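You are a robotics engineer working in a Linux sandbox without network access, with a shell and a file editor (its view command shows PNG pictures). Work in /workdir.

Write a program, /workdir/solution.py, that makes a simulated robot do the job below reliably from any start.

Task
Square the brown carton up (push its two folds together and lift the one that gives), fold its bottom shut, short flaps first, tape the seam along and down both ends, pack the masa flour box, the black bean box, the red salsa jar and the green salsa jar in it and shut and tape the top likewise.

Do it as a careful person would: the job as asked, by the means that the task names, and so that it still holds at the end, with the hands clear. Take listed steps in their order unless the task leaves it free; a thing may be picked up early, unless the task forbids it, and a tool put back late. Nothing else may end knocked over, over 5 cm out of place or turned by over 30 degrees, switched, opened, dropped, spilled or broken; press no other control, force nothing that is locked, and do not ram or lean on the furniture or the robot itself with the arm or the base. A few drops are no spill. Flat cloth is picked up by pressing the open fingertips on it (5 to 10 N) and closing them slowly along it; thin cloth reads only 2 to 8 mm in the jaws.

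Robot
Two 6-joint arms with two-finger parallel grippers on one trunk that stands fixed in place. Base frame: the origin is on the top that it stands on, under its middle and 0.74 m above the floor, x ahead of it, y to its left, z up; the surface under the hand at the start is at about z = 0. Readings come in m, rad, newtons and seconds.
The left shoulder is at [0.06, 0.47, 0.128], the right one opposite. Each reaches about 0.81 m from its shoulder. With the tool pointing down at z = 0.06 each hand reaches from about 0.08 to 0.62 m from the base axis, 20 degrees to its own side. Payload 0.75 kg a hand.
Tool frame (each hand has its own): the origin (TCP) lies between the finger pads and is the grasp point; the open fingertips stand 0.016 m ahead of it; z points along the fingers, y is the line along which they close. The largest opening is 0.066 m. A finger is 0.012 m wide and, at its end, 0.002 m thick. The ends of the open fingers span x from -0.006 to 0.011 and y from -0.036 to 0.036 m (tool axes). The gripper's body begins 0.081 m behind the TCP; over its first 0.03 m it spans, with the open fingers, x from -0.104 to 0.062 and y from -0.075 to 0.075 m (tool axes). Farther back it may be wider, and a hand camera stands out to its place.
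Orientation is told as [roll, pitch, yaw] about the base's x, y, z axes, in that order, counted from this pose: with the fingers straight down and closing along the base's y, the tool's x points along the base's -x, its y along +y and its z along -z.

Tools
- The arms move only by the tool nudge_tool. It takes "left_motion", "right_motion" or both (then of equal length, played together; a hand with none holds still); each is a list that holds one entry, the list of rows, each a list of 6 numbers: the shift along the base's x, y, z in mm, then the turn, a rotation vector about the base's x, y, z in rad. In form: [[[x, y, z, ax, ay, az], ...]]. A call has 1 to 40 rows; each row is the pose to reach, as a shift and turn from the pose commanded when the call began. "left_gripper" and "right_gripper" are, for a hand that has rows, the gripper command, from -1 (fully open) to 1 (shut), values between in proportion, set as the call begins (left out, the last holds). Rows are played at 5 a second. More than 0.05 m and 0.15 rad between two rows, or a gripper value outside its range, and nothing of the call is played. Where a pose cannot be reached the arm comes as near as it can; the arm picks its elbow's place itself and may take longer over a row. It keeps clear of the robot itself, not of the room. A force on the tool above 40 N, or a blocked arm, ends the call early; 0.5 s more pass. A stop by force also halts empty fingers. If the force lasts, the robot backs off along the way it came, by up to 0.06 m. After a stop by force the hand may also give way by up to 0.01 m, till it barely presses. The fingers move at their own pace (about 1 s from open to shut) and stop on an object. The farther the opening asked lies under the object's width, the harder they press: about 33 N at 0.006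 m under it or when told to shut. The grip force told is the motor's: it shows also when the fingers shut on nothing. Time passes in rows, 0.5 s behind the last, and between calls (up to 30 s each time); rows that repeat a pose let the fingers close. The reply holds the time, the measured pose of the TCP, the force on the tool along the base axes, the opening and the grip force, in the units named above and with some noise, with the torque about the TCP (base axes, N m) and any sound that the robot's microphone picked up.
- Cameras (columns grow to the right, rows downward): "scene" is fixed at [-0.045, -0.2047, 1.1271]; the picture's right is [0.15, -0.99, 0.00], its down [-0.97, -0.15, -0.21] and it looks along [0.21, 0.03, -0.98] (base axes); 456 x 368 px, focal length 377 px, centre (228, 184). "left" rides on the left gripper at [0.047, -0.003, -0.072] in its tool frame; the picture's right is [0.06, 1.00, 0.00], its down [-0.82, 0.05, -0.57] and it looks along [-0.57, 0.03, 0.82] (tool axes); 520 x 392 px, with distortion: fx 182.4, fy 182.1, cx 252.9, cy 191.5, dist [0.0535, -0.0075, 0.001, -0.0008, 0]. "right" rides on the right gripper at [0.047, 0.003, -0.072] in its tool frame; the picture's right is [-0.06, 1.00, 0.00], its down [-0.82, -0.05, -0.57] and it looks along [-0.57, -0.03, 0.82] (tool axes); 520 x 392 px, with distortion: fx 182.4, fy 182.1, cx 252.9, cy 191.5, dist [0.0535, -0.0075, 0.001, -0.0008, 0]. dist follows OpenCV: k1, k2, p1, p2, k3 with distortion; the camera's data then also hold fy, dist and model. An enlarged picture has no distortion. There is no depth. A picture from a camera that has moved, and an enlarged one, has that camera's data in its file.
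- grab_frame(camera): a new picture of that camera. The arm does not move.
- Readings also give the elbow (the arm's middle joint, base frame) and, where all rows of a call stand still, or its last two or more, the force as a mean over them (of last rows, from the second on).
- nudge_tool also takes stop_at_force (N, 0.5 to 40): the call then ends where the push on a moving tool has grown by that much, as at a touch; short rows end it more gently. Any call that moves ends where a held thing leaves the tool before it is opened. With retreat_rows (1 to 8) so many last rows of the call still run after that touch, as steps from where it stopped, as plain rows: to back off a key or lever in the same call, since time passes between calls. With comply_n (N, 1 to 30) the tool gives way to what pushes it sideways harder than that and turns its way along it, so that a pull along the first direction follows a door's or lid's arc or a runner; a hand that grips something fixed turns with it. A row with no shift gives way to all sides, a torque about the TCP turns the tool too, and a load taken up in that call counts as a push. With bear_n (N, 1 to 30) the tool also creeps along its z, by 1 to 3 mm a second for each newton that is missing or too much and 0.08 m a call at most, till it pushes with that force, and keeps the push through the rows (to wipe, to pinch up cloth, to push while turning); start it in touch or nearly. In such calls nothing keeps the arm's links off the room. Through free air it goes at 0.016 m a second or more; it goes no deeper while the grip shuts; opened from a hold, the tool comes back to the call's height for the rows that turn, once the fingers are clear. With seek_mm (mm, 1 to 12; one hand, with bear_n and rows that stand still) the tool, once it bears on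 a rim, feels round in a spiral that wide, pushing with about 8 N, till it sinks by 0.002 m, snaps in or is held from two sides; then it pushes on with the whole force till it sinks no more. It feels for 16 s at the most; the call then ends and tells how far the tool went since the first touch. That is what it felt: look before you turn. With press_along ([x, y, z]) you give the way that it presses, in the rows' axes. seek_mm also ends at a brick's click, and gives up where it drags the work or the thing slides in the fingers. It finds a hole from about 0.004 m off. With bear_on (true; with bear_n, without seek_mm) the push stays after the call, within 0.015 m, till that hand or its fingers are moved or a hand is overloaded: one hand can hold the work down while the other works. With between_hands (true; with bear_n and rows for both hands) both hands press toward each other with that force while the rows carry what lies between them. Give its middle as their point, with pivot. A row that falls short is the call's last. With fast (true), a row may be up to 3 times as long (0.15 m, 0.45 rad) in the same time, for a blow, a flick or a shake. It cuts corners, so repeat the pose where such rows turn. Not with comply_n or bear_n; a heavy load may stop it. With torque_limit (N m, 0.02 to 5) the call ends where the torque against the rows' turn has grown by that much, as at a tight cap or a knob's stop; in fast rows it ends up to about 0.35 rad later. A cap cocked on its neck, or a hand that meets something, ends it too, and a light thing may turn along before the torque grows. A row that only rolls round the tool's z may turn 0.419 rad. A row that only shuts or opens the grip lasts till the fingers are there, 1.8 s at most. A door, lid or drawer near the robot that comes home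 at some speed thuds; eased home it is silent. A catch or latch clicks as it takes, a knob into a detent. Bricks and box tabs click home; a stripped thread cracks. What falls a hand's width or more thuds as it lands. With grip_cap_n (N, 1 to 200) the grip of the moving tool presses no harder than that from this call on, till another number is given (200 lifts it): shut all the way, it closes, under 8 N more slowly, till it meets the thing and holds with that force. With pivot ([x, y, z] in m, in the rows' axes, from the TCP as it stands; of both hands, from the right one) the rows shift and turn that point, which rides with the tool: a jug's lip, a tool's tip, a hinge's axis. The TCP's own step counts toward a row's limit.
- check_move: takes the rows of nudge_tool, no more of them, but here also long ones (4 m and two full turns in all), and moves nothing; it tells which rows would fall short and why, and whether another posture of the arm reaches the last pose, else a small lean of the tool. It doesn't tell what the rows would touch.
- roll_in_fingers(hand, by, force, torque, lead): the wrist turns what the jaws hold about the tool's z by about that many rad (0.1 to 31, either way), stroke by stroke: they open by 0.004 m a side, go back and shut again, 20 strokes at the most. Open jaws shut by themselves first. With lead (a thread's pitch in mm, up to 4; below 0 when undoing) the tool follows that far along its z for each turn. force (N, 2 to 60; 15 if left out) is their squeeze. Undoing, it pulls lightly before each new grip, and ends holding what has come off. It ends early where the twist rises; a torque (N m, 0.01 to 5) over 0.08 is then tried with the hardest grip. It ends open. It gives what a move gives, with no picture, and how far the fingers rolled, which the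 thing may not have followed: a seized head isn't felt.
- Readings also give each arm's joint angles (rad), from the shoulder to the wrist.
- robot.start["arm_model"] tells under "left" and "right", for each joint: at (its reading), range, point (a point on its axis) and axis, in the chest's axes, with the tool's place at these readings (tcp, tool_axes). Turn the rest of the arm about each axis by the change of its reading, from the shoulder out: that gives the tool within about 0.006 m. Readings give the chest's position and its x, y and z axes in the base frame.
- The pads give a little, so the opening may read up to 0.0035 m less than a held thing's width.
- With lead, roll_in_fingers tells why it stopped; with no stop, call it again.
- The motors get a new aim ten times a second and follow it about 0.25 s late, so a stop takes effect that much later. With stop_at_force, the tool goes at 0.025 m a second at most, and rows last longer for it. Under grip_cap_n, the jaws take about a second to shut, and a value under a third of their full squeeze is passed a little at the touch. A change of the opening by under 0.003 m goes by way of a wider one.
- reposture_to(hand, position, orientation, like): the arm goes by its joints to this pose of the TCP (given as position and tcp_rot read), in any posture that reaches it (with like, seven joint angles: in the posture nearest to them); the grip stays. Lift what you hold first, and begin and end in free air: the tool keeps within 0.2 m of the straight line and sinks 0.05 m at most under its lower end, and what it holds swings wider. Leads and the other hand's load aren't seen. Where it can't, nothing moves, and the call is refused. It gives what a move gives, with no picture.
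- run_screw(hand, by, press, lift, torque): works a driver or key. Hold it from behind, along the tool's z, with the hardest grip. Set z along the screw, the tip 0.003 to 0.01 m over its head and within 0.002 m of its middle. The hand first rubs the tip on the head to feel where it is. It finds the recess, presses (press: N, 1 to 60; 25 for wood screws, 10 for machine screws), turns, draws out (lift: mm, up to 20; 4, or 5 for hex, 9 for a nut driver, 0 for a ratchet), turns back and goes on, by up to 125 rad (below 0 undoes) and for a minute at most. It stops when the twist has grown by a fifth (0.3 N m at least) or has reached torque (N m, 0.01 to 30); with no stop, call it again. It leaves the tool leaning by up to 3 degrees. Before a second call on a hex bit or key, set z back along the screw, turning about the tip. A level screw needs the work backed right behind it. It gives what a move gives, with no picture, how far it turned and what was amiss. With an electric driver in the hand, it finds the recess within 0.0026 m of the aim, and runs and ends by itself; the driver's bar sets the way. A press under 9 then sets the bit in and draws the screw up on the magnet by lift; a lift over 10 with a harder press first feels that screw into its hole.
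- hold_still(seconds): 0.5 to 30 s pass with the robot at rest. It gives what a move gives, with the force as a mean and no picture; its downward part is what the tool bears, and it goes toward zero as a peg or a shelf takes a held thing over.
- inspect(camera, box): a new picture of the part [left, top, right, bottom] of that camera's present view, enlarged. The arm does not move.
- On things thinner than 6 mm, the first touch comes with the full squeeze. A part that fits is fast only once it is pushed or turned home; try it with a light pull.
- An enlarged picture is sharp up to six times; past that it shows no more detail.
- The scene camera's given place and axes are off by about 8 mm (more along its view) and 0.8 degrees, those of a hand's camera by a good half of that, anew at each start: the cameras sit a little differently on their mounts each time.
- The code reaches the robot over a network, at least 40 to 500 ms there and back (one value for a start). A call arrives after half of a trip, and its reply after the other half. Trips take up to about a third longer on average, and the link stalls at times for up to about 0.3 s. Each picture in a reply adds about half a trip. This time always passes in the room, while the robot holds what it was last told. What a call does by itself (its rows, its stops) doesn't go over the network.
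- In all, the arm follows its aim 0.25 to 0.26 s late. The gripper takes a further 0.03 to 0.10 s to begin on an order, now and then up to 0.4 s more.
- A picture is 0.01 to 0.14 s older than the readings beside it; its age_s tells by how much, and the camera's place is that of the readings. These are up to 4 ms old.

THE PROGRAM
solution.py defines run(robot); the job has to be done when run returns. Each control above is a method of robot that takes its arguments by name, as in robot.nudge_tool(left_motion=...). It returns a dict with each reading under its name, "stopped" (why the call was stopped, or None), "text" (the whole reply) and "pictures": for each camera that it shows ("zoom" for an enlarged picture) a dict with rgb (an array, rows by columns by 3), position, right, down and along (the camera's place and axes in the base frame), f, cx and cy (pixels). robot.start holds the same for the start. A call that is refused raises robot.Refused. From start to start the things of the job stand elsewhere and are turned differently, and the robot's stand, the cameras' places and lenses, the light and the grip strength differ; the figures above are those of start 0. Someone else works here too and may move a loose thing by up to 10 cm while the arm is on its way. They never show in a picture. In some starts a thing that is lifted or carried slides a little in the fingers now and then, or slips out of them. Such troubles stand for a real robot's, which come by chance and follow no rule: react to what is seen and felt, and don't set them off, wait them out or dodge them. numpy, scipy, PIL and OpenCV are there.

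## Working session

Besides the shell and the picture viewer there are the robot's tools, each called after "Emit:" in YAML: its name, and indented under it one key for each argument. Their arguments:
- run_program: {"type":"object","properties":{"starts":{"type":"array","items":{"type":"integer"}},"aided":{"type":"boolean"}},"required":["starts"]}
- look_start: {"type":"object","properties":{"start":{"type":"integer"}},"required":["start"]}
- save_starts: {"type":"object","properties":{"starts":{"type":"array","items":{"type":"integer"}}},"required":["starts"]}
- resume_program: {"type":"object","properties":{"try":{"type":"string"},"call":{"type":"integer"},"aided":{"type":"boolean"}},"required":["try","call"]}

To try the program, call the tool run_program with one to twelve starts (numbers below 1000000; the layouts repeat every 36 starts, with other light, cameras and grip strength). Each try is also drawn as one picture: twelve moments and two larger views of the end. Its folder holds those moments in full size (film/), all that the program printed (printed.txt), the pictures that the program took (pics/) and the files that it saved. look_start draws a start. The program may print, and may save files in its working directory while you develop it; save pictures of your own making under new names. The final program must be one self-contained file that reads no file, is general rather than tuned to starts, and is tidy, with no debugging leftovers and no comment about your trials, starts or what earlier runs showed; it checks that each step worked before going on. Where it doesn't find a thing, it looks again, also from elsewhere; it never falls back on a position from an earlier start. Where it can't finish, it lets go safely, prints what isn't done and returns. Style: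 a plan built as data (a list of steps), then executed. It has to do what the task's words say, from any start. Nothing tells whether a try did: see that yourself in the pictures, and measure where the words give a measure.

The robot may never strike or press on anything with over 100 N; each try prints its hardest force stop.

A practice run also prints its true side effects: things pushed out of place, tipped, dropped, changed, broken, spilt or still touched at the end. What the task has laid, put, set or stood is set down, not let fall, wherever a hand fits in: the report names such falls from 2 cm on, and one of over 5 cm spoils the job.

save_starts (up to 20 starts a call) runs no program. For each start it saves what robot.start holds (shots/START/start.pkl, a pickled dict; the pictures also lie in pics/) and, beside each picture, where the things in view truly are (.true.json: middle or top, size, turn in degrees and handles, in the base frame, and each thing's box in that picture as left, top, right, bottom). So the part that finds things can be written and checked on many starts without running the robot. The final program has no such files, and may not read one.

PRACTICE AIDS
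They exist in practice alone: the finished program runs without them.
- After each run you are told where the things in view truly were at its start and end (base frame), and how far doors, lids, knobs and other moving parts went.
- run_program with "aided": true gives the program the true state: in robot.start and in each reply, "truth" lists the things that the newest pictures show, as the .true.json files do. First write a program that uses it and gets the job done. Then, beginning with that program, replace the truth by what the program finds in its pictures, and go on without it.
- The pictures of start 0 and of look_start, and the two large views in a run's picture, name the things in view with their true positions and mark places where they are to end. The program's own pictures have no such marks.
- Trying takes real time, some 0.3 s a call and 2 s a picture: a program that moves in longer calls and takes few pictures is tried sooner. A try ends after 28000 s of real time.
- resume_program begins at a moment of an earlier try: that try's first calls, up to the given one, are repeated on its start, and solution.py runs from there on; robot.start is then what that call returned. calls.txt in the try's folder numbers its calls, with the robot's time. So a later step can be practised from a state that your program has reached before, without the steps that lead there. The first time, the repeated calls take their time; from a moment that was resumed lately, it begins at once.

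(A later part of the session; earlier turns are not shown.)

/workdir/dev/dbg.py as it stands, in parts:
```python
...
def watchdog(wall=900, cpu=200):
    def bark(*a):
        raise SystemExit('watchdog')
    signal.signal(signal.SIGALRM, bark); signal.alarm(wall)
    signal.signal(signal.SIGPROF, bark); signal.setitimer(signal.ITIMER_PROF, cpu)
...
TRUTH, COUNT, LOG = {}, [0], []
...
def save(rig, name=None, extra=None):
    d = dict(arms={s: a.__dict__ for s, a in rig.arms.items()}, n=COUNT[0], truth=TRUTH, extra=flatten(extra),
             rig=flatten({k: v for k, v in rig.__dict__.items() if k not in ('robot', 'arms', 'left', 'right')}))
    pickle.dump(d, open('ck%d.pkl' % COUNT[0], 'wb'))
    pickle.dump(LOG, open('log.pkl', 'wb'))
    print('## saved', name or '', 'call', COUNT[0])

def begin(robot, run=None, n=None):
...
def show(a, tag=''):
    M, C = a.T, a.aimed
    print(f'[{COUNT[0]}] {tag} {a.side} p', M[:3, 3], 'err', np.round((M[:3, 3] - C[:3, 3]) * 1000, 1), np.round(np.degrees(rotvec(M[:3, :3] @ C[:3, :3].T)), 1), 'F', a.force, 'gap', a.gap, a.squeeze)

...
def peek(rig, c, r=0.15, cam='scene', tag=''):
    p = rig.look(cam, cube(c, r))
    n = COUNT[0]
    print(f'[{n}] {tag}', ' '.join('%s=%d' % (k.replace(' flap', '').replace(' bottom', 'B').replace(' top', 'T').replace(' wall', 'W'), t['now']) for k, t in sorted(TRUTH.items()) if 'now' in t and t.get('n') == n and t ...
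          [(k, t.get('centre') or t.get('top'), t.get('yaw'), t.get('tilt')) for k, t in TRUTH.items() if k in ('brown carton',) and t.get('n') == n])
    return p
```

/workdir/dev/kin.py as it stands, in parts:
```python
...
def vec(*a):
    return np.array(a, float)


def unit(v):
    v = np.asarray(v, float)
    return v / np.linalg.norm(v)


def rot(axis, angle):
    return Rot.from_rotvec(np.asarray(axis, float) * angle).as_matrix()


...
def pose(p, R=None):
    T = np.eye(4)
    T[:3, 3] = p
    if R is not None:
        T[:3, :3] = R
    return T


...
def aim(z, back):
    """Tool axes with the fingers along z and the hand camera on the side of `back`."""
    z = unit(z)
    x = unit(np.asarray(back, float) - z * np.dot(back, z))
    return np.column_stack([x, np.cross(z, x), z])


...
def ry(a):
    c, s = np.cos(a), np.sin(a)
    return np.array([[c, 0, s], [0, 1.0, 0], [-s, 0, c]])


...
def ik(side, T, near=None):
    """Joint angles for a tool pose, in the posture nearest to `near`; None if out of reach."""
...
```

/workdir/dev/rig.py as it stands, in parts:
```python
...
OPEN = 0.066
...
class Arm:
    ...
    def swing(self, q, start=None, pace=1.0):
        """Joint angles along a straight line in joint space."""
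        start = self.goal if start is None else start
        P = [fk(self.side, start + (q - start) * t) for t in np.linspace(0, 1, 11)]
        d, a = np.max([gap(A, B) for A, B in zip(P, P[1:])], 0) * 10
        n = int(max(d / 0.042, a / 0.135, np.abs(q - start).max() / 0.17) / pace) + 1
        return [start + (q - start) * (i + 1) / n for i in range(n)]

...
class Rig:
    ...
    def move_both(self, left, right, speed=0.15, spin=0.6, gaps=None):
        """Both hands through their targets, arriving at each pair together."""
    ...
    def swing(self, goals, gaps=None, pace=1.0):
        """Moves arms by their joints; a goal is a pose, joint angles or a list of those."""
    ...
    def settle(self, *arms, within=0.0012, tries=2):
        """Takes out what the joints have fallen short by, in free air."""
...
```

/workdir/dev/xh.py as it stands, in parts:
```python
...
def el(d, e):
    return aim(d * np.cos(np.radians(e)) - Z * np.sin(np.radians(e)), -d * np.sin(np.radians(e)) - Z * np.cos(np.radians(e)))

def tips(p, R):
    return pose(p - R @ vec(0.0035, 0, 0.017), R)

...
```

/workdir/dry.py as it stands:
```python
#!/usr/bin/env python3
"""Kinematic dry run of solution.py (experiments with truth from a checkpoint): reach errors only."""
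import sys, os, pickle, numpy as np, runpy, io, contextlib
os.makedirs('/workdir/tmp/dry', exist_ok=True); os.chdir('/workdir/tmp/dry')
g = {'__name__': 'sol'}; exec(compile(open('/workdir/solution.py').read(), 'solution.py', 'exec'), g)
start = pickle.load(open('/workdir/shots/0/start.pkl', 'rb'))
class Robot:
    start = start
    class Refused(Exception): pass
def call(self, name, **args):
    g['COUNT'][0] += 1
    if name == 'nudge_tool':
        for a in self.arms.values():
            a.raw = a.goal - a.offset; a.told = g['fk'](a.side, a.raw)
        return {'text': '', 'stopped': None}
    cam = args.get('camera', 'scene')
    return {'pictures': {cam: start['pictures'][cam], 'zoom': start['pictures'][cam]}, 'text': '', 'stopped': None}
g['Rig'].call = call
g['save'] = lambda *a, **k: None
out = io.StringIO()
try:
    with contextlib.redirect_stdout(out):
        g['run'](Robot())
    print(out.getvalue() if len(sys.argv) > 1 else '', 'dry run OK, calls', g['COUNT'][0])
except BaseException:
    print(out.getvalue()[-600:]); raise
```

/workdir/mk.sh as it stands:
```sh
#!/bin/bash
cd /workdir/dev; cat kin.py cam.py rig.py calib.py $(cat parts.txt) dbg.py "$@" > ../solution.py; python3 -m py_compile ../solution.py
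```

Emit:
resume_program:
  try: "009_start0"
  call: 118
  aided: true

```text
start 0: the program ran to its end; ended at 281 s after 30 calls; force stops 0; side effects: none; picture: runs/024_start0/film.png
truly, at the start (base frame, m): masa flour box middle [0.235, 0.176, 0.038], turned 149.0 degrees; brown carton inside top [0.012, -0.191, 0.079], turned -89.0 degrees; black bean box middle [0.312, -0.132, 0.033], turned 86.0 degrees; red salsa jar middle [0.41, 0.084, 0.036], turned 130.0 degrees; green salsa jar middle [0.223, -0.033, 0.036], turned 179.0 degrees; red tape gun middle [0.328, -0.435, 0.029], turned -87.0 degrees; brown carton back top flap middle [0.147, -0.339, 0.011], turned to 0.0 degrees (shut 90.0, open 0.0); brown carton back wall middle [0.058, -0.34, 0.011], turned to 178.0 degrees (shut 90.0, open 0.0); brown carton front top flap middle [0.145, -0.189, 0.002], turned to 0.0 degrees (shut 90.0, open 0.0); brown carton left top flap middle [0.141, -0.159, 0.008], turned to 0.0 degrees (shut 90.0, open 0.0); brown carton back bottom flap middle [-0.031, -0.341, 0.011], turned to 0.0 degrees (shut 90.0, open 0.0); carton leaflet middle [0.603, -0.216, 0.133], turned -76.0 degrees; brown carton left wall middle [0.056, -0.16, 0.008], turned to 2.0 degrees (shut 90.0, open 0.0)
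truly, at the end (base frame, m): brown carton middle [0.242, -0.004, 0.002], turned -98.0 degrees; masa flour box middle [0.387, 0.669, 0.038], turned 178.0 degrees; brown carton inside top [0.198, 0.002, 0.079], turned -98.0 degrees; black bean box middle [0.423, 0.371, 0.033], turned -179.0 degrees; red salsa jar middle [0.423, 0.58, 0.036], turned -166.0 degrees; green salsa jar middle [0.437, 0.475, 0.036], turned -109.0 degrees; brown carton right wall middle [0.225, -0.119, 0.078], turned to 82.7 degrees (shut 90.0, open 0.0); brown carton back wall middle [0.239, -0.023, 0.154], turned to 97.3 degrees (shut 90.0, open 0.0); brown carton right top flap middle [0.31, -0.131, 0.078], turned to 0.1 degrees (shut 90.0, open 0.0); brown carton right bottom flap middle [0.141, -0.107, 0.078], turned to -0.0 degrees (shut 90.0, open 0.0); brown carton back top flap middle [0.327, -0.035, 0.154], turned to -0.1 degrees (shut 90.0, open 0.0); brown carton back bottom flap middle [0.151, -0.01, 0.154], turned to 0.0 degrees (shut 90.0, open 0.0); brown carton left wall middle [0.255, 0.092, 0.078], turned to 82.7 degrees (shut 90.0, open 0.0); brown carton left top flap middle [0.339, 0.08, 0.078], turned to 0.2 degrees (shut 90.0, open 0.0); brown carton left bottom flap middle [0.171, 0.104, 0.078], turned to 0.0 degrees (shut 90.0, open 0.0); brown carton front top flap middle [0.33, -0.016, 0.002], turned to 0.1 degrees (shut 90.0, open 0.0)
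truly, parts that move: brown carton back top flap turns from 90 (shut) to 0 (open) degrees: 0 at the start, -0.1 to 0 on the way, -0.1 at the end; brown carton back wall turns from 90 (shut) to 0 (open) degrees: 178 at the start, 45 to 178 on the way, 97.3 at the end; brown carton front top flap turns from 90 (shut) to 0 (open) degrees: 0 at the start, 0 to 0.1 on the way, 0.1 at the end; brown carton left top flap turns from 90 (shut) to 0 (open) degrees: 0 at the start, 0 to 0.2 on the way, 0.2 at the end; brown carton back bottom flap turns from 90 (shut) to 0 (open) degrees: 0 at the start, 0 to 0 on the way, 0 at the end; brown carton left wall turns from 90 (shut) to 0 (open) degrees: 2 at the start, 2 to 135 on the way, 82.7 at the end; brown carton left bottom flap turns from 90 (shut) to 0 (open) degrees: 0 at the start, 0 to 0 on the way, 0 at the end; brown carton right wall turns from 90 (shut) to 0 (open) degrees: 2 at the start, 2 to 135 on the way, 82.7 at the end
 F [ 3.6  4.7 -1. ] gap 0.0659 0.0
[126]  left p [0.2739 0.1711 0.0196] err [ 1.5  2.4 -0.4] [-0.   0.1  0.4] F [-2.8  7.6  5.1] gap 0.0128 0.7
[126]  right p [ 0.2232 -0.1675  0.0399] err [ 1.4 -2.9 -0.9] [ 0.1 -0.1 -0.2] F [ -3.9 -11.    2.1] gap 0.0659 0.0
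[129]  right p [ 0.2224 -0.167   0.0509] err [ 0.3 -3.8 -4.7] [-0.7  0.6 -0.2] F [-0.6 -6.6 -5. ] gap 0.0659 0.0
[130]  backT=0 backW=178 frontT=0 leftT=0 leftW=2 rightT=0 rightW=2 [('brown carton', [0.253, 0.062, 0.005], -99.0, 2)]
[131]  right p [ 0.2235 -0.1658  0.0642] err [ 1.  -5.5 -6.3] [-1.1  0.5 -0.1] F [-0.7 -7.6 -5.8] gap 0.0659 0.2
[132]  backT=0 backW=178 frontT=0 leftT=0 leftW=2 rightT=0 rightW=2 [('brown carton', [0.253, 0.062, 0.009], -99.0, 4)]
[133]  right p [ 0.2247 -0.1642  0.0767] err [ 1.5 -8.3 -8.3] [-1.7  0.8 -0.1] F [ -1.2 -10.4  -5.9] gap 0.0659 0.2
[134]  backT=0 backW=177 frontT=0 leftT=0 leftW=3 rightT=0 rightW=3 [('brown carton', [0.254, 0.063, 0.012], -99.0, 6)]
[135]  right p [ 0.2265 -0.1592  0.0909] err [ 2.4 -9.1 -8.1] [-1.8  0.4 -0.4] F [ -1.8 -11.9  -4.1] gap 0.0659 0.2
[136]  backT=0 backW=164 frontT=0 leftT=0 leftW=15 rightT=0 rightW=15 [('brown carton', [0.254, 0.063, 0.007], -98.0, 3)]
[137]  right p [ 0.2294 -0.1449  0.1132] err [ 3.6 -6.2 -5.4] [-1.5  0.2 -0.2] F [ -0.7 -10.2  -5.3] gap 0.0659 0.1
[138]  backT=0 backW=148 frontT=0 leftT=0 leftW=31 rightT=0 rightW=31 [('brown carton', [0.255, 0.062, 0.002], -98.0, 0)]
[139]  right p [ 0.2531 -0.0104  0.184 ] err [ 8.6  5.  35.8] [ 4.2 -2.  -0.8] F [ -4.4 -14.8  20.6] gap 0.0653 0.0
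[139]  left p [0.2833 0.1758 0.0205] err [10.9  7.1  0.5] [-0.2 -0.1  2. ] F [-0.5 13.9  5.6] gap 0.0119 0.0
[140]  backT=0 backW=80 frontT=0 leftT=0 leftW=99 rightT=0 rightW=99 [('brown carton', [0.258, 0.051, 0.002], -99.0, 0)]
## saved  call 140
[142]  backT=0 backW=78 frontT=0 leftT=0 leftW=101 rightT=0 rightW=101 [('brown carton', [0.258, 0.051, 0.002], -99.0, 0)]
[143]  right p [0.2569 0.0398 0.142 ] err [ 4.6  3.8 19.7] [ 2.4 -1.1 -0.6] F [ -3.5 -11.8  14.1] gap 0.0655 0.0
[144]  backT=0 backW=45 frontT=0 leftT=0 leftW=135 rightT=0 rightW=135 [('brown carton', [0.25, 0.018, 0.002], -99.0, 0)]
[146]  backT=0 backW=97 frontT=0 leftT=0 leftW=82 rightT=0 rightW=82 [('brown carton', [0.242, -0.004, 0.002], -98.0, 0)]
[148]  backT=0 backW=97 frontT=0 leftT=0 leftW=82 rightT=0 rightW=82 [('brown carton', [0.242, -0.004, 0.002], -98.0, 0)]
(array([0.2567, 0.0999, 0.    ]), array([-0.14  , -0.9901,  0.    ]), 82.7)
## saved  call 148
```

```bash
cd /workdir; ./mont.py last right,left,zoom 5 320 2:; head -12 runs/024*/printed.txt
```

```text
/workdir/runs/024_start0 12
[119]  backW=178 frontB=0 frontT=0 leftT=0 leftW=2 rightT=0 rightW=2 [('brown carton', [0.252, 0.062, 0.002], -98.0, 0)]
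[0.2685 0.1662 0.    ] [-0.1498 -0.9887  0.    ] 2.0
[125]  left p [0.274  0.1834 0.0207] err [-0.8 -1.1  0.7] [-0.2  0.  -0.2] F [-3.7  0.7  0.4] gap 0.0121 0.1
[125]  right p [ 0.2197 -0.1804  0.0409] err [0.3 1.  0.2] [ 0.2  0.3 -0.4] F [ 3.6  4.7 -1. ] gap 0.0659 0.0
[126]  left p [0.2739 0.1711 0.0196] err [ 1.5  2.4 -0.4] [-0.   0.1  0.4] F [-2.8  7.6  5.1] gap 0.0128 0.7
[126]  right p [ 0.2232 -0.1675  0.0399] err [ 1.4 -2.9 -0.9] [ 0.1 -0.1 -0.2] F [ -3.9 -11.    2.1] gap 0.0659 0.0
[129]  right p [ 0.2224 -0.167   0.0509] err [ 0.3 -3.8 -4.7] [-0.7  0.6 -0.2] F [-0.6 -6.6 -5. ] gap 0.0659 0.0
[130]  backT=0 backW=178 frontT=0 leftT=0 leftW=2 rightT=0 rightW=2 [('brown carton', [0.253, 0.062, 0.005], -99.0, 2)]
[131]  right p [ 0.2235 -0.1658  0.0642] err [ 1.  -5.5 -6.3] [-1.1  0.5 -0.1] F [-0.7 -7.6 -5.8] gap 0.0659 0.2
[132]  backT=0 backW=178 frontT=0 leftT=0 leftW=2 rightT=0 rightW=2 [('brown carton', [0.253, 0.062, 0.009], -99.0, 4)]
[133]  right p [ 0.2247 -0.1642  0.0767] err [ 1.5 -8.3 -8.3] [-1.7  0.8 -0.1] F [ -1.2 -10.4  -5.9] gap 0.0659 0.2
[134]  backT=0 backW=177 frontT=0 leftT=0 leftW=3 rightT=0 rightW=3 [('brown carton', [0.254, 0.063, 0.012], -99.0, 6)]
```

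View /workdir/tmp/m.png

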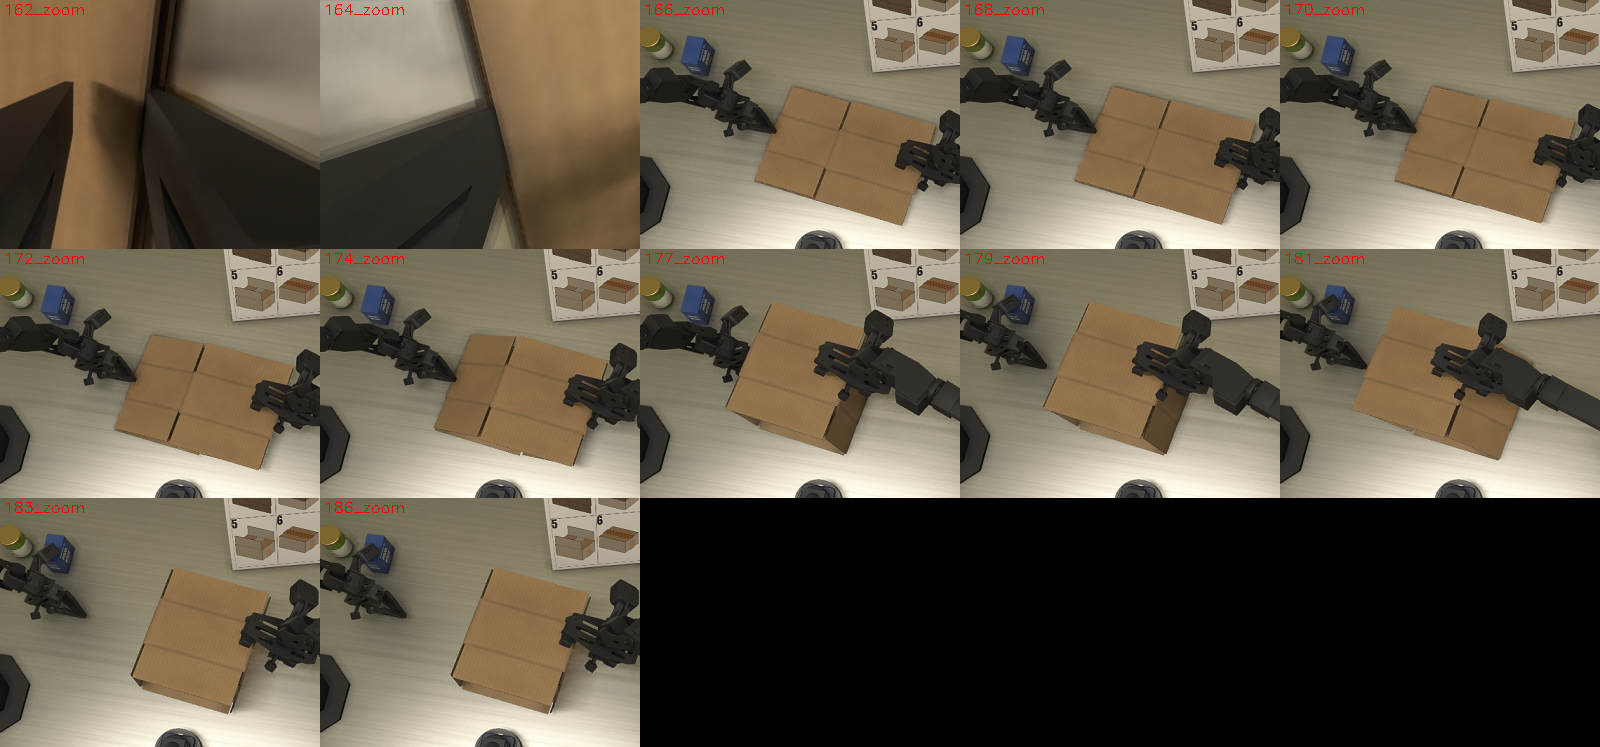

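```bash
cd /workdir/dev
cat >> xh.py <<'EOF'

def carton_truth():
    """Frame at the walls' middle: x from the right wall to the left, z toward the top flaps."""
    g = lambda k: np.array(TRUTH[k]['centre'])
    l, r = g('left wall'), g('right wall')
    u = unit(l - r); h = np.array(TRUTH['left wall']['axis']) * -1.0; h = unit(h - u * (h @ u))
    return pose((l + r) / 2, np.column_stack([u, np.cross(h, u), h]))

def clamp_pose(c, d, roll, half, tilt=0.0):
    """Hand that points along d at the wall `half` before c; roll 0 has the camera below."""
    R = aim(d, -Z); axis = d * np.sign(d[1])
    R = rot(axis, roll) @ R @ ry(tilt)
    return tips(c - d * half, R)
EOF
cat > e11.py <<'EOF'
def run(robot):
    watchdog(600)
    rig, _ = begin(robot, 24, 148)
    L, R = rig.left, rig.right
    C = carton_truth(); c, u = C[:3, 3], C[:3, 0]; print(C)
    def both(c, u, roll, half): return clamp_pose(c, -u, roll, half), clamp_pose(c, u, roll, half)
    def go(*pairs, **k): rig.move_both([p[0] for p in pairs], [p[1] for p in pairs], **k); show(L); show(R)
    a, b = both(c + 0.03 * Z, u, 0, 0.15); print(ik('left', a), ik('right', b))
    rig.swing({L: a, R: b}, {L: OPEN, R: OPEN})
    go(both(c, u, 0, 0.135)); rig.settle(L, R)
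    go(both(c, u, 0, 0.102), speed=0.04)
    peek(rig, c, 0.2)
    c2 = vec(0.27, -0.05, 0.17)
    go(both(c + 0.09 * Z, u, 0, 0.102), both(c2, Y, np.pi / 4, 0.102), both(c2, Y, np.pi / 2, 0.102), speed=0.1)
    peek(rig, c2, 0.2)
    c2[2] = 0.126
    go(both(c2, Y, np.pi / 2, 0.102), speed=0.05)
    go(both(c2, Y, np.pi / 2, 0.15), speed=0.05)
    peek(rig, c2, 0.2); print(carton_truth())
    save(rig)
    def flap(d, a, e, r=0.05):
        a = np.radians(a)
        return tips(vec(c2[0], c2[1], 0.173) - d * 0.105 + r * (Z * np.cos(a) + d * np.sin(a)) + 0.005 * (Z * np.sin(a) - d * np.cos(a)), el(d, e))
    def flaps(a, e): return flap(-Y, a, e), flap(Y, a, e)
    a, b = flaps(-30, 35)
    rig.swing({L: a, R: b}); rig.settle(L, R)
    for amax in (45, 90, 115, 135):
        go(*[flaps(a, 35 + 0.24 * a) for a in np.linspace(0, amax, 7)], speed=0.08)
        peek(rig, c2 + 0.05 * Z, 0.17, tag='pushed')
        go(*[flaps(a, 35 + 0.24 * a) for a in np.linspace(amax, -10, 7)], speed=0.1)
        peek(rig, c2 + 0.05 * Z, 0.17, tag='free')
    save(rig)
EOF
../mk.sh xh.py e11.py; ../dry.py 1 2>&1 | head -8 | cut -c1-150;  ../dry.py 2>&1 | tail -3
```

```text
[[ 0.1408  0.      0.99    0.24  ]
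 [ 0.99   -0.     -0.1408 -0.0135]
 [ 0.      1.     -0.      0.078 ]
 [ 0.      0.      0.      1.    ]]
[-0.4792  0.3335  2.4451  1.2534 -1.4528 -0.344 ] [ 0.6288  0.2093  2.805  -0.8049 -1.4823  0.0916]
[150]  left p [0.2614 0.137  0.0815] err [0. 0. 0.] [-0.  0. -0.] F [ 2.3 -1.  -2.4] gap 0.0122 0.0
[150]  right p [ 0.2186 -0.164   0.0815] err [-0.  0.  0.] [ 0. -0.  0.] F [2.2 5.2 0.5] gap 0.0659 0.1
[151]  left p [0.2568 0.1043 0.0815] err [0. 0. 0.] [-0. -0.  0.] F [ 2.3 -1.  -2.4] gap 0.0122 0.0
 dry run OK, calls 174
```

Emit:
resume_program:
  try: "024_start0"
  call: 148
  aided: true

```text
start 0: the program ran to its end; ended at 333 s after 28 calls; force stops 0; side effects: none; picture: runs/025_start0/film.png
truly, at the start (base frame, m): masa flour box middle [0.235, 0.176, 0.038], turned 149.0 degrees; brown carton inside top [0.012, -0.191, 0.079], turned -89.0 degrees; black bean box middle [0.312, -0.132, 0.033], turned 86.0 degrees; red salsa jar middle [0.41, 0.084, 0.036], turned 130.0 degrees; green salsa jar middle [0.223, -0.033, 0.036], turned 179.0 degrees; red tape gun middle [0.328, -0.435, 0.029], turned -87.0 degrees; brown carton back top flap middle [0.147, -0.339, 0.011], turned to 0.0 degrees (shut 90.0, open 0.0); brown carton back wall middle [0.058, -0.34, 0.011], turned to 178.0 degrees (shut 90.0, open 0.0); brown carton front top flap middle [0.145, -0.189, 0.002], turned to 0.0 degrees (shut 90.0, open 0.0); brown carton left top flap middle [0.141, -0.159, 0.008], turned to 0.0 degrees (shut 90.0, open 0.0); brown carton back bottom flap middle [-0.031, -0.341, 0.011], turned to 0.0 degrees (shut 90.0, open 0.0); carton leaflet middle [0.603, -0.216, 0.133], turned -76.0 degrees; brown carton left wall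 middle [0.056, -0.16, 0.008], turned to 2.0 degrees (shut 90.0, open 0.0)
truly, at the end (base frame, m): brown carton middle [0.231, 0.102, 0.002], turned -112.0 degrees; masa flour box middle [0.387, 0.669, 0.038], turned 178.0 degrees; brown carton inside top [0.19, 0.119, 0.079], turned -112.0 degrees; black bean box middle [0.423, 0.371, 0.033], turned -179.0 degrees; red salsa jar middle [0.423, 0.58, 0.036], turned -166.0 degrees; green salsa jar middle [0.437, 0.475, 0.036], turned -109.0 degrees; brown carton back wall middle [0.192, 0.005, 0.113], turned to 134.5 degrees (shut 90.0, open 0.0); brown carton back top flap middle [0.275, -0.028, 0.113], turned to -0.2 degrees (shut 90.0, open 0.0); brown carton left wall middle [0.251, 0.152, 0.059], turned to 45.5 degrees (shut 90.0, open 0.0); brown carton left top flap middle [0.33, 0.12, 0.058], turned to 0.2 degrees (shut 90.0, open 0.0); brown carton back bottom flap middle [0.11, 0.038, 0.112], turned to 1.2 degrees (shut 90.0, open 0.0); brown carton right top flap middle [0.251, -0.077, 0.055], turned to -0.8 degrees (shut 90.0, open 0.0); brown carton left bottom flap middle [0.173, 0.183, 0.058], turned to 0.5 degrees (shut 90.0, open 0.0); brown carton front top flap middle [0.314, 0.069, 0.003], turned to 1.2 degrees (shut 90.0, open 0.0); brown carton right wall middle [0.172, -0.045, 0.056], turned to 45.5 degrees (shut 90.0, open 0.0); brown carton front bottom flap middle [0.149, 0.135, 0.002], turned to 1.0 degrees (shut 90.0, open 0.0)
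truly, parts that move: brown carton back top flap turns from 90 (shut) to 0 (open) degrees: 0 at the start, -2 to 0.5 on the way, -0.2 at the end; brown carton back wall turns from 90 (shut) to 0 (open) degrees: 178 at the start, 45 to 178 on the way, 134.5 at the end; brown carton front top flap turns from 90 (shut) to 0 (open) degrees: 0 at the start, 0 to 1.2 on the way, 1.2 at the end; brown carton left top flap turns from 90 (shut) to 0 (open) degrees: 0 at the start, 0 to 0.2 on the way, 0.2 at the end; brown carton back bottom flap turns from 90 (shut) to 0 (open) degrees: 0 at the start, -0.1 to 1.3 on the way, 1.2 at the end; brown carton left wall turns from 90 (shut) to 0 (open) degrees: 2 at the start, 2 to 135 on the way, 45.5 at the end; brown carton left bottom flap turns from 90 (shut) to 0 (open) degrees: 0 at the start, -0.6 to 1.5 on the way, 0.5 at the end; brown carton right wall turns from 90 (shut) to 0 (open) degrees: 2 at the start, 2 to 135 on the way, 45.5 at the end
 0.2696 -0.1794  0.2321] err [-0.4  1.7 -1.4] [0.1 0.6 0.3] F [4.4 5.  1.6] gap 0.0659 0.0
[164] free backB=1 backT=0 backW=134 frontB=1 frontT=1 leftB=0 leftT=0 leftW=45 rightT=0 rightW=45 [('brown carton', [0.231, 0.102, 0.002], -112.0, 0)]
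[165]  left p [0.269  0.0126 0.1954] err [-1.   1.2  1.2] [-0.3 -0.2 -0.1] F [-3.3  6.9 -3.2] gap 0.0654 0.1
[165]  right p [ 0.2695 -0.1112  0.1928] err [-0.5  0.2 -1.3] [ 0.2  0.5 -0. ] F [-3.4 -6.1 -2.1] gap 0.0659 0.0
[166] pushed backB=1 backT=0 backW=134 frontT=1 leftB=0 leftT=0 leftW=45 rightB=0 rightT=0 rightW=45 [('brown carton', [0.231, 0.102, 0.002], -112.0, 0)]
[167]  left p [0.2695 0.0792 0.2333] err [-0.5 -1.9 -0.2] [-0.1 -0.3 -0.2] F [ 4.4 -5.3  0.4] gap 0.0654 0.0
[167]  right p [ 0.2699 -0.1795  0.2329] err [-0.1  1.5 -0.6] [0.2 0.4 0.3] F [3.8 4.6 2.1] gap 0.0659 0.2
[168] free backB=1 backT=0 backW=134 frontB=1 frontT=1 leftB=0 leftT=0 leftW=45 rightT=0 rightW=45 [('brown carton', [0.231, 0.102, 0.002], -112.0, 0)]
[169]  left p [0.2692 0.0131 0.1752] err [-0.8  0.8  2.1] [-0.2 -0.  -0.4] F [-2.8  7.8 -1.8] gap 0.0654 0.1
[169]  right p [ 0.2706 -0.1119  0.172 ] err [ 0.6  0.4 -1.1] [ 0.1  0.2 -0.1] F [-4.1 -6.7 -2.6] gap 0.0659 0.2
[170] pushed backB=1 backT=0 backW=134 frontT=1 leftB=0 leftT=0 leftW=45 rightB=0 rightT=0 rightW=45 [('brown carton', [0.231, 0.102, 0.002], -112.0, 0)]
[171]  left p [0.2694 0.0792 0.2326] err [-0.6 -1.9 -0.9] [ 0.3 -0.1 -0.2] F [ 5.6 -5.1  1.8] gap 0.0654 0.1
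[171]  right p [ 0.2705 -0.1785  0.2324] err [ 0.5  2.5 -1.1] [-0.1  0.3  0.2] F [5.4 4.4 2.1] gap 0.0659 0.1
[172] free backB=1 backT=0 backW=134 frontB=1 frontT=1 leftB=0 leftT=0 leftW=45 rightT=0 rightW=45 [('brown carton', [0.231, 0.102, 0.002], -112.0, 0)]
[173]  left p [0.2691 0.0196 0.1607] err [-0.9  0.1  2.4] [-0.2 -0.3  0. ] F [-3.3  7.6 -1. ] gap 0.0654 0.0
[173]  right p [ 0.2702 -0.1191  0.1571] err [ 0.2  0.3 -1.1] [ 0.2  0.3 -0.4] F [-3.5 -6.1 -1.9] gap 0.0659 0.1
[174] pushed backB=1 backT=0 backW=134 frontT=1 leftB=0 leftT=0 leftW=45 rightB=0 rightT=0 rightW=45 [('brown carton', [0.231, 0.102, 0.002], -112.0, 0)]
[175]  left p [0.2684 0.079  0.2333] err [-1.6 -2.1 -0.2] [ 0.3 -0.3 -0.3] F [ 4.9 -5.8  1.4] gap 0.0654 0.0
[175]  right p [ 0.2691 -0.1794  0.2322] err [-0.9  1.6 -1.3] [-0.2  0.2  0.3] F [3.8 3.4 0.9] gap 0.0659 0.1
[176] free backB=1 backT=0 backW=134 frontB=1 frontT=1 leftB=0 leftT=0 leftW=45 rightT=0 rightW=45 [('brown carton', [0.231, 0.102, 0.002], -112.0, 0)]
## saved  call 176
```

```bash
cd /workdir; ./mont.py last right,left,zoom 4 400 1:; head -32 runs/025*/printed.txt
```

```text
/workdir/runs/025_start0 11
[[ 0.1447  0.      0.9895  0.2405]
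 [ 0.9895 -0.     -0.1447 -0.012 ]
 [ 0.      1.     -0.      0.078 ]
 [ 0.      0.      0.      1.    ]]
[-0.4714  0.3352  2.441   1.2648 -1.456  -0.3477] [ 0.6409  0.2095  2.8041 -0.7888 -1.4804  0.0907]
   !! 150 ['stopped in row 2 (right hand): the arm was blocked (hand on something outside); the commanded pose is now the measured one']
[150]  left p [0.2631 0.1427 0.0896] err [0.3 0.4 0.2] [-0.1  0.1  0.1] F [ 3.5 -3.1 -6.7] gap 0.0654 0.1
[150]  right p [ 0.2556 -0.1815  0.0924] err [ 0.3 -0.5  0.5] [ 0.1  0.  -0.1] F [ 3.3  1.1 -6.6] gap 0.0659 0.1
[151]  left p [0.2586 0.1092 0.085 ] err [0.9 3.5 3.5] [-0.1 -0.1  0.5] F [-2.7  4.6  3.7] gap 0.0654 0.1
[151]  right p [ 0.2332 -0.1366  0.0843] err [ 9.9 -6.8  2.8] [ 0.1  0.  -2.6] F [ 1.  -8.   3.7] gap 0.0659 0.1
[152]  backB=1 backT=0 backW=151 frontT=1 leftB=1 leftT=0 leftW=28 rightT=0 rightW=28 [('brown carton', [0.229, 0.115, 0.005], -111.0, 2)]
[153]  left p [0.2744 0.0705 0.175 ] err [0.9 1.5 5. ] [ 0.4 -0.5  0.7] F [-3.8  3.3  0.3] gap 0.0654 0.1
[153]  right p [ 0.2731 -0.1696  0.1723] err [-0.4 -0.6  2.3] [-0.7 -0.3 -0.2] F [-5.7 -1.   0.4] gap 0.0659 0.1
[154]  backB=1 backT=0 backW=134 frontB=1 frontT=1 leftB=0 leftT=0 leftW=45 rightT=0 rightW=45 [('brown carton', [0.235, 0.101, 0.002], -112.0, 0)]
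[155]  left p [0.2737 0.0706 0.1309] err [0.2 1.6 4.9] [ 0.5 -0.4  0.5] F [-0.4 -1.3  4.2] gap 0.0653 0.1
[155]  right p [ 0.2737 -0.1703  0.1281] err [ 0.2 -1.3  2.1] [-0.9 -0.2 -0.7] F [1.3 1.9 3.9] gap 0.0659 0.1
[156]  left p [0.2732 0.1193 0.1251] err [-0.3  2.3 -0.9] [1.  0.2 0.4] F [ 3.3 -4.1 -4.8] gap 0.0654 0.0
[156]  right p [ 0.2725 -0.2182  0.1271] err [-1.  -1.2  1.1] [-0.9  0.4 -0.4] F [ 4.6  2.1 -5.5] gap 0.0659 0.0
[157]  backB=1 backT=0 backW=139 frontB=1 frontT=1 leftB=0 leftT=0 leftW=40 rightT=0 rightW=40 [('brown carton', [0.234, 0.106, 0.002], -112.0, 0)]
[[ 0.3722 -0.0052  0.9282  0.2135]
 [ 0.9281 -0.0131 -0.3722  0.0525]
 [ 0.0141  0.9999 -0.      0.0525]
 [ 0.      0.      0.      1.    ]]
## saved  call 157
[161]  left p [0.2686 0.0326 0.2286] err [-1.4  0.1  2.1] [-0.2 -0.1 -0.4] F [-3.1  6.7 -3.8] gap 0.0654 0.1
[161]  right p [ 0.2706 -0.1326  0.2252] err [ 0.6 -0.1 -1.3] [ 0.3  0.3 -0.1] F [-3.7 -6.2 -3.9] gap 0.0659 0.0
[162] pushed backB=1 backT=0 backW=134 frontT=1 leftB=0 leftT=0 leftW=45 rightB=0 rightT=0 rightW=45 [('brown carton', [0.231, 0.102, 0.002], -112.0, 0)]
[163]  left p [0.2683 0.079  0.2334] err [-1.7 -2.1 -0.1] [ 0.3 -0.1 -0.3] F [ 4.8 -5.3  1.5] gap 0.0654 0.1
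[163]  right p [ 0.2696 -0.1794  0.2321] err [-0.4  1.7 -1.4] [0.1 0.6 0.3] F [4.4 5.  1.6] gap 0.0659 0.0
[164] free backB=1 backT=0 backW=134 frontB=1 frontT=1 leftB=0 leftT=0 leftW=45 rightT=0 rightW=45 [('brown carton', [0.231, 0.102, 0.002], -112.0, 0)]
[165]  left p [0.269  0.0126 0.1954] err [-1.   1.2  1.2] [-0.3 -0.2 -0.1] F [-3.3  6.9 -3.2] gap 0.0654 0.1
[165]  right p [ 0.2695 -0.1112  0.1928] err [-0.5  0.2 -1.3] [ 0.2  0.5 -0. ] F [-3.4 -6.1 -2.1] gap 0.0659 0.0
```

View /workdir/tmp/m.png

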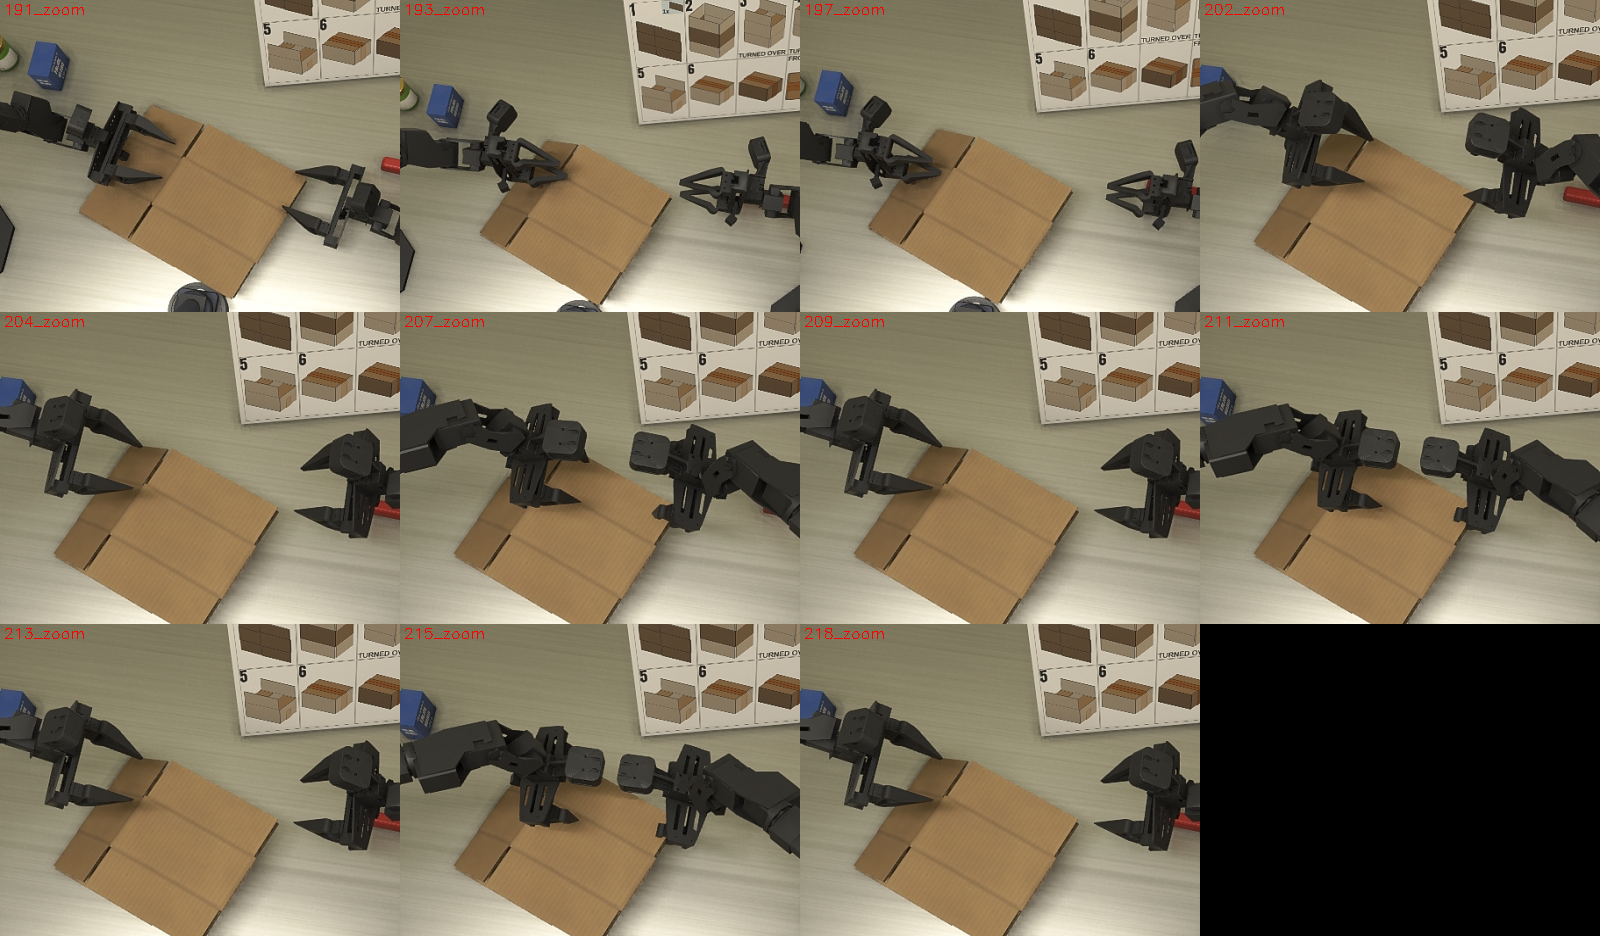

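```bash
cd /workdir; ls dev runs; wc -l dev/*.py
```

```text
dev:
base.py
calib.py
cam.py
dbg.py
e1.py
e10.py
e11.py
e2.py
e3.py
e4.py
e5.py
e6.py
e7.py
e8.py
e9.py
e_cal.py
e_cal2.py
kin.py
parts.txt
rig.py
xh.py

runs:
002_start1
003_start0
004_start0
005_start0
006_start0
007_start0
008_start0
009_start0
010_start0
011_start0
012_start0
013_start0
014_start0
015_start0
016_start0
017_start0
018_start0
019_start0
020_start0
021_start0
022_start0
023_start0
024_start0
025_start0
  125 dev/base.py
  175 dev/calib.py
   38 dev/cam.py
   82 dev/dbg.py
   22 dev/e1.py
   11 dev/e10.py
   32 dev/e11.py
   28 dev/e2.py
   33 dev/e3.py
   19 dev/e4.py
   22 dev/e5.py
   24 dev/e6.py
   17 dev/e7.py
   22 dev/e8.py
   36 dev/e9.py
   26 dev/e_cal.py
   26 dev/e_cal2.py
  139 dev/kin.py
  209 dev/rig.py
   96 dev/xh.py
 1182 total
```

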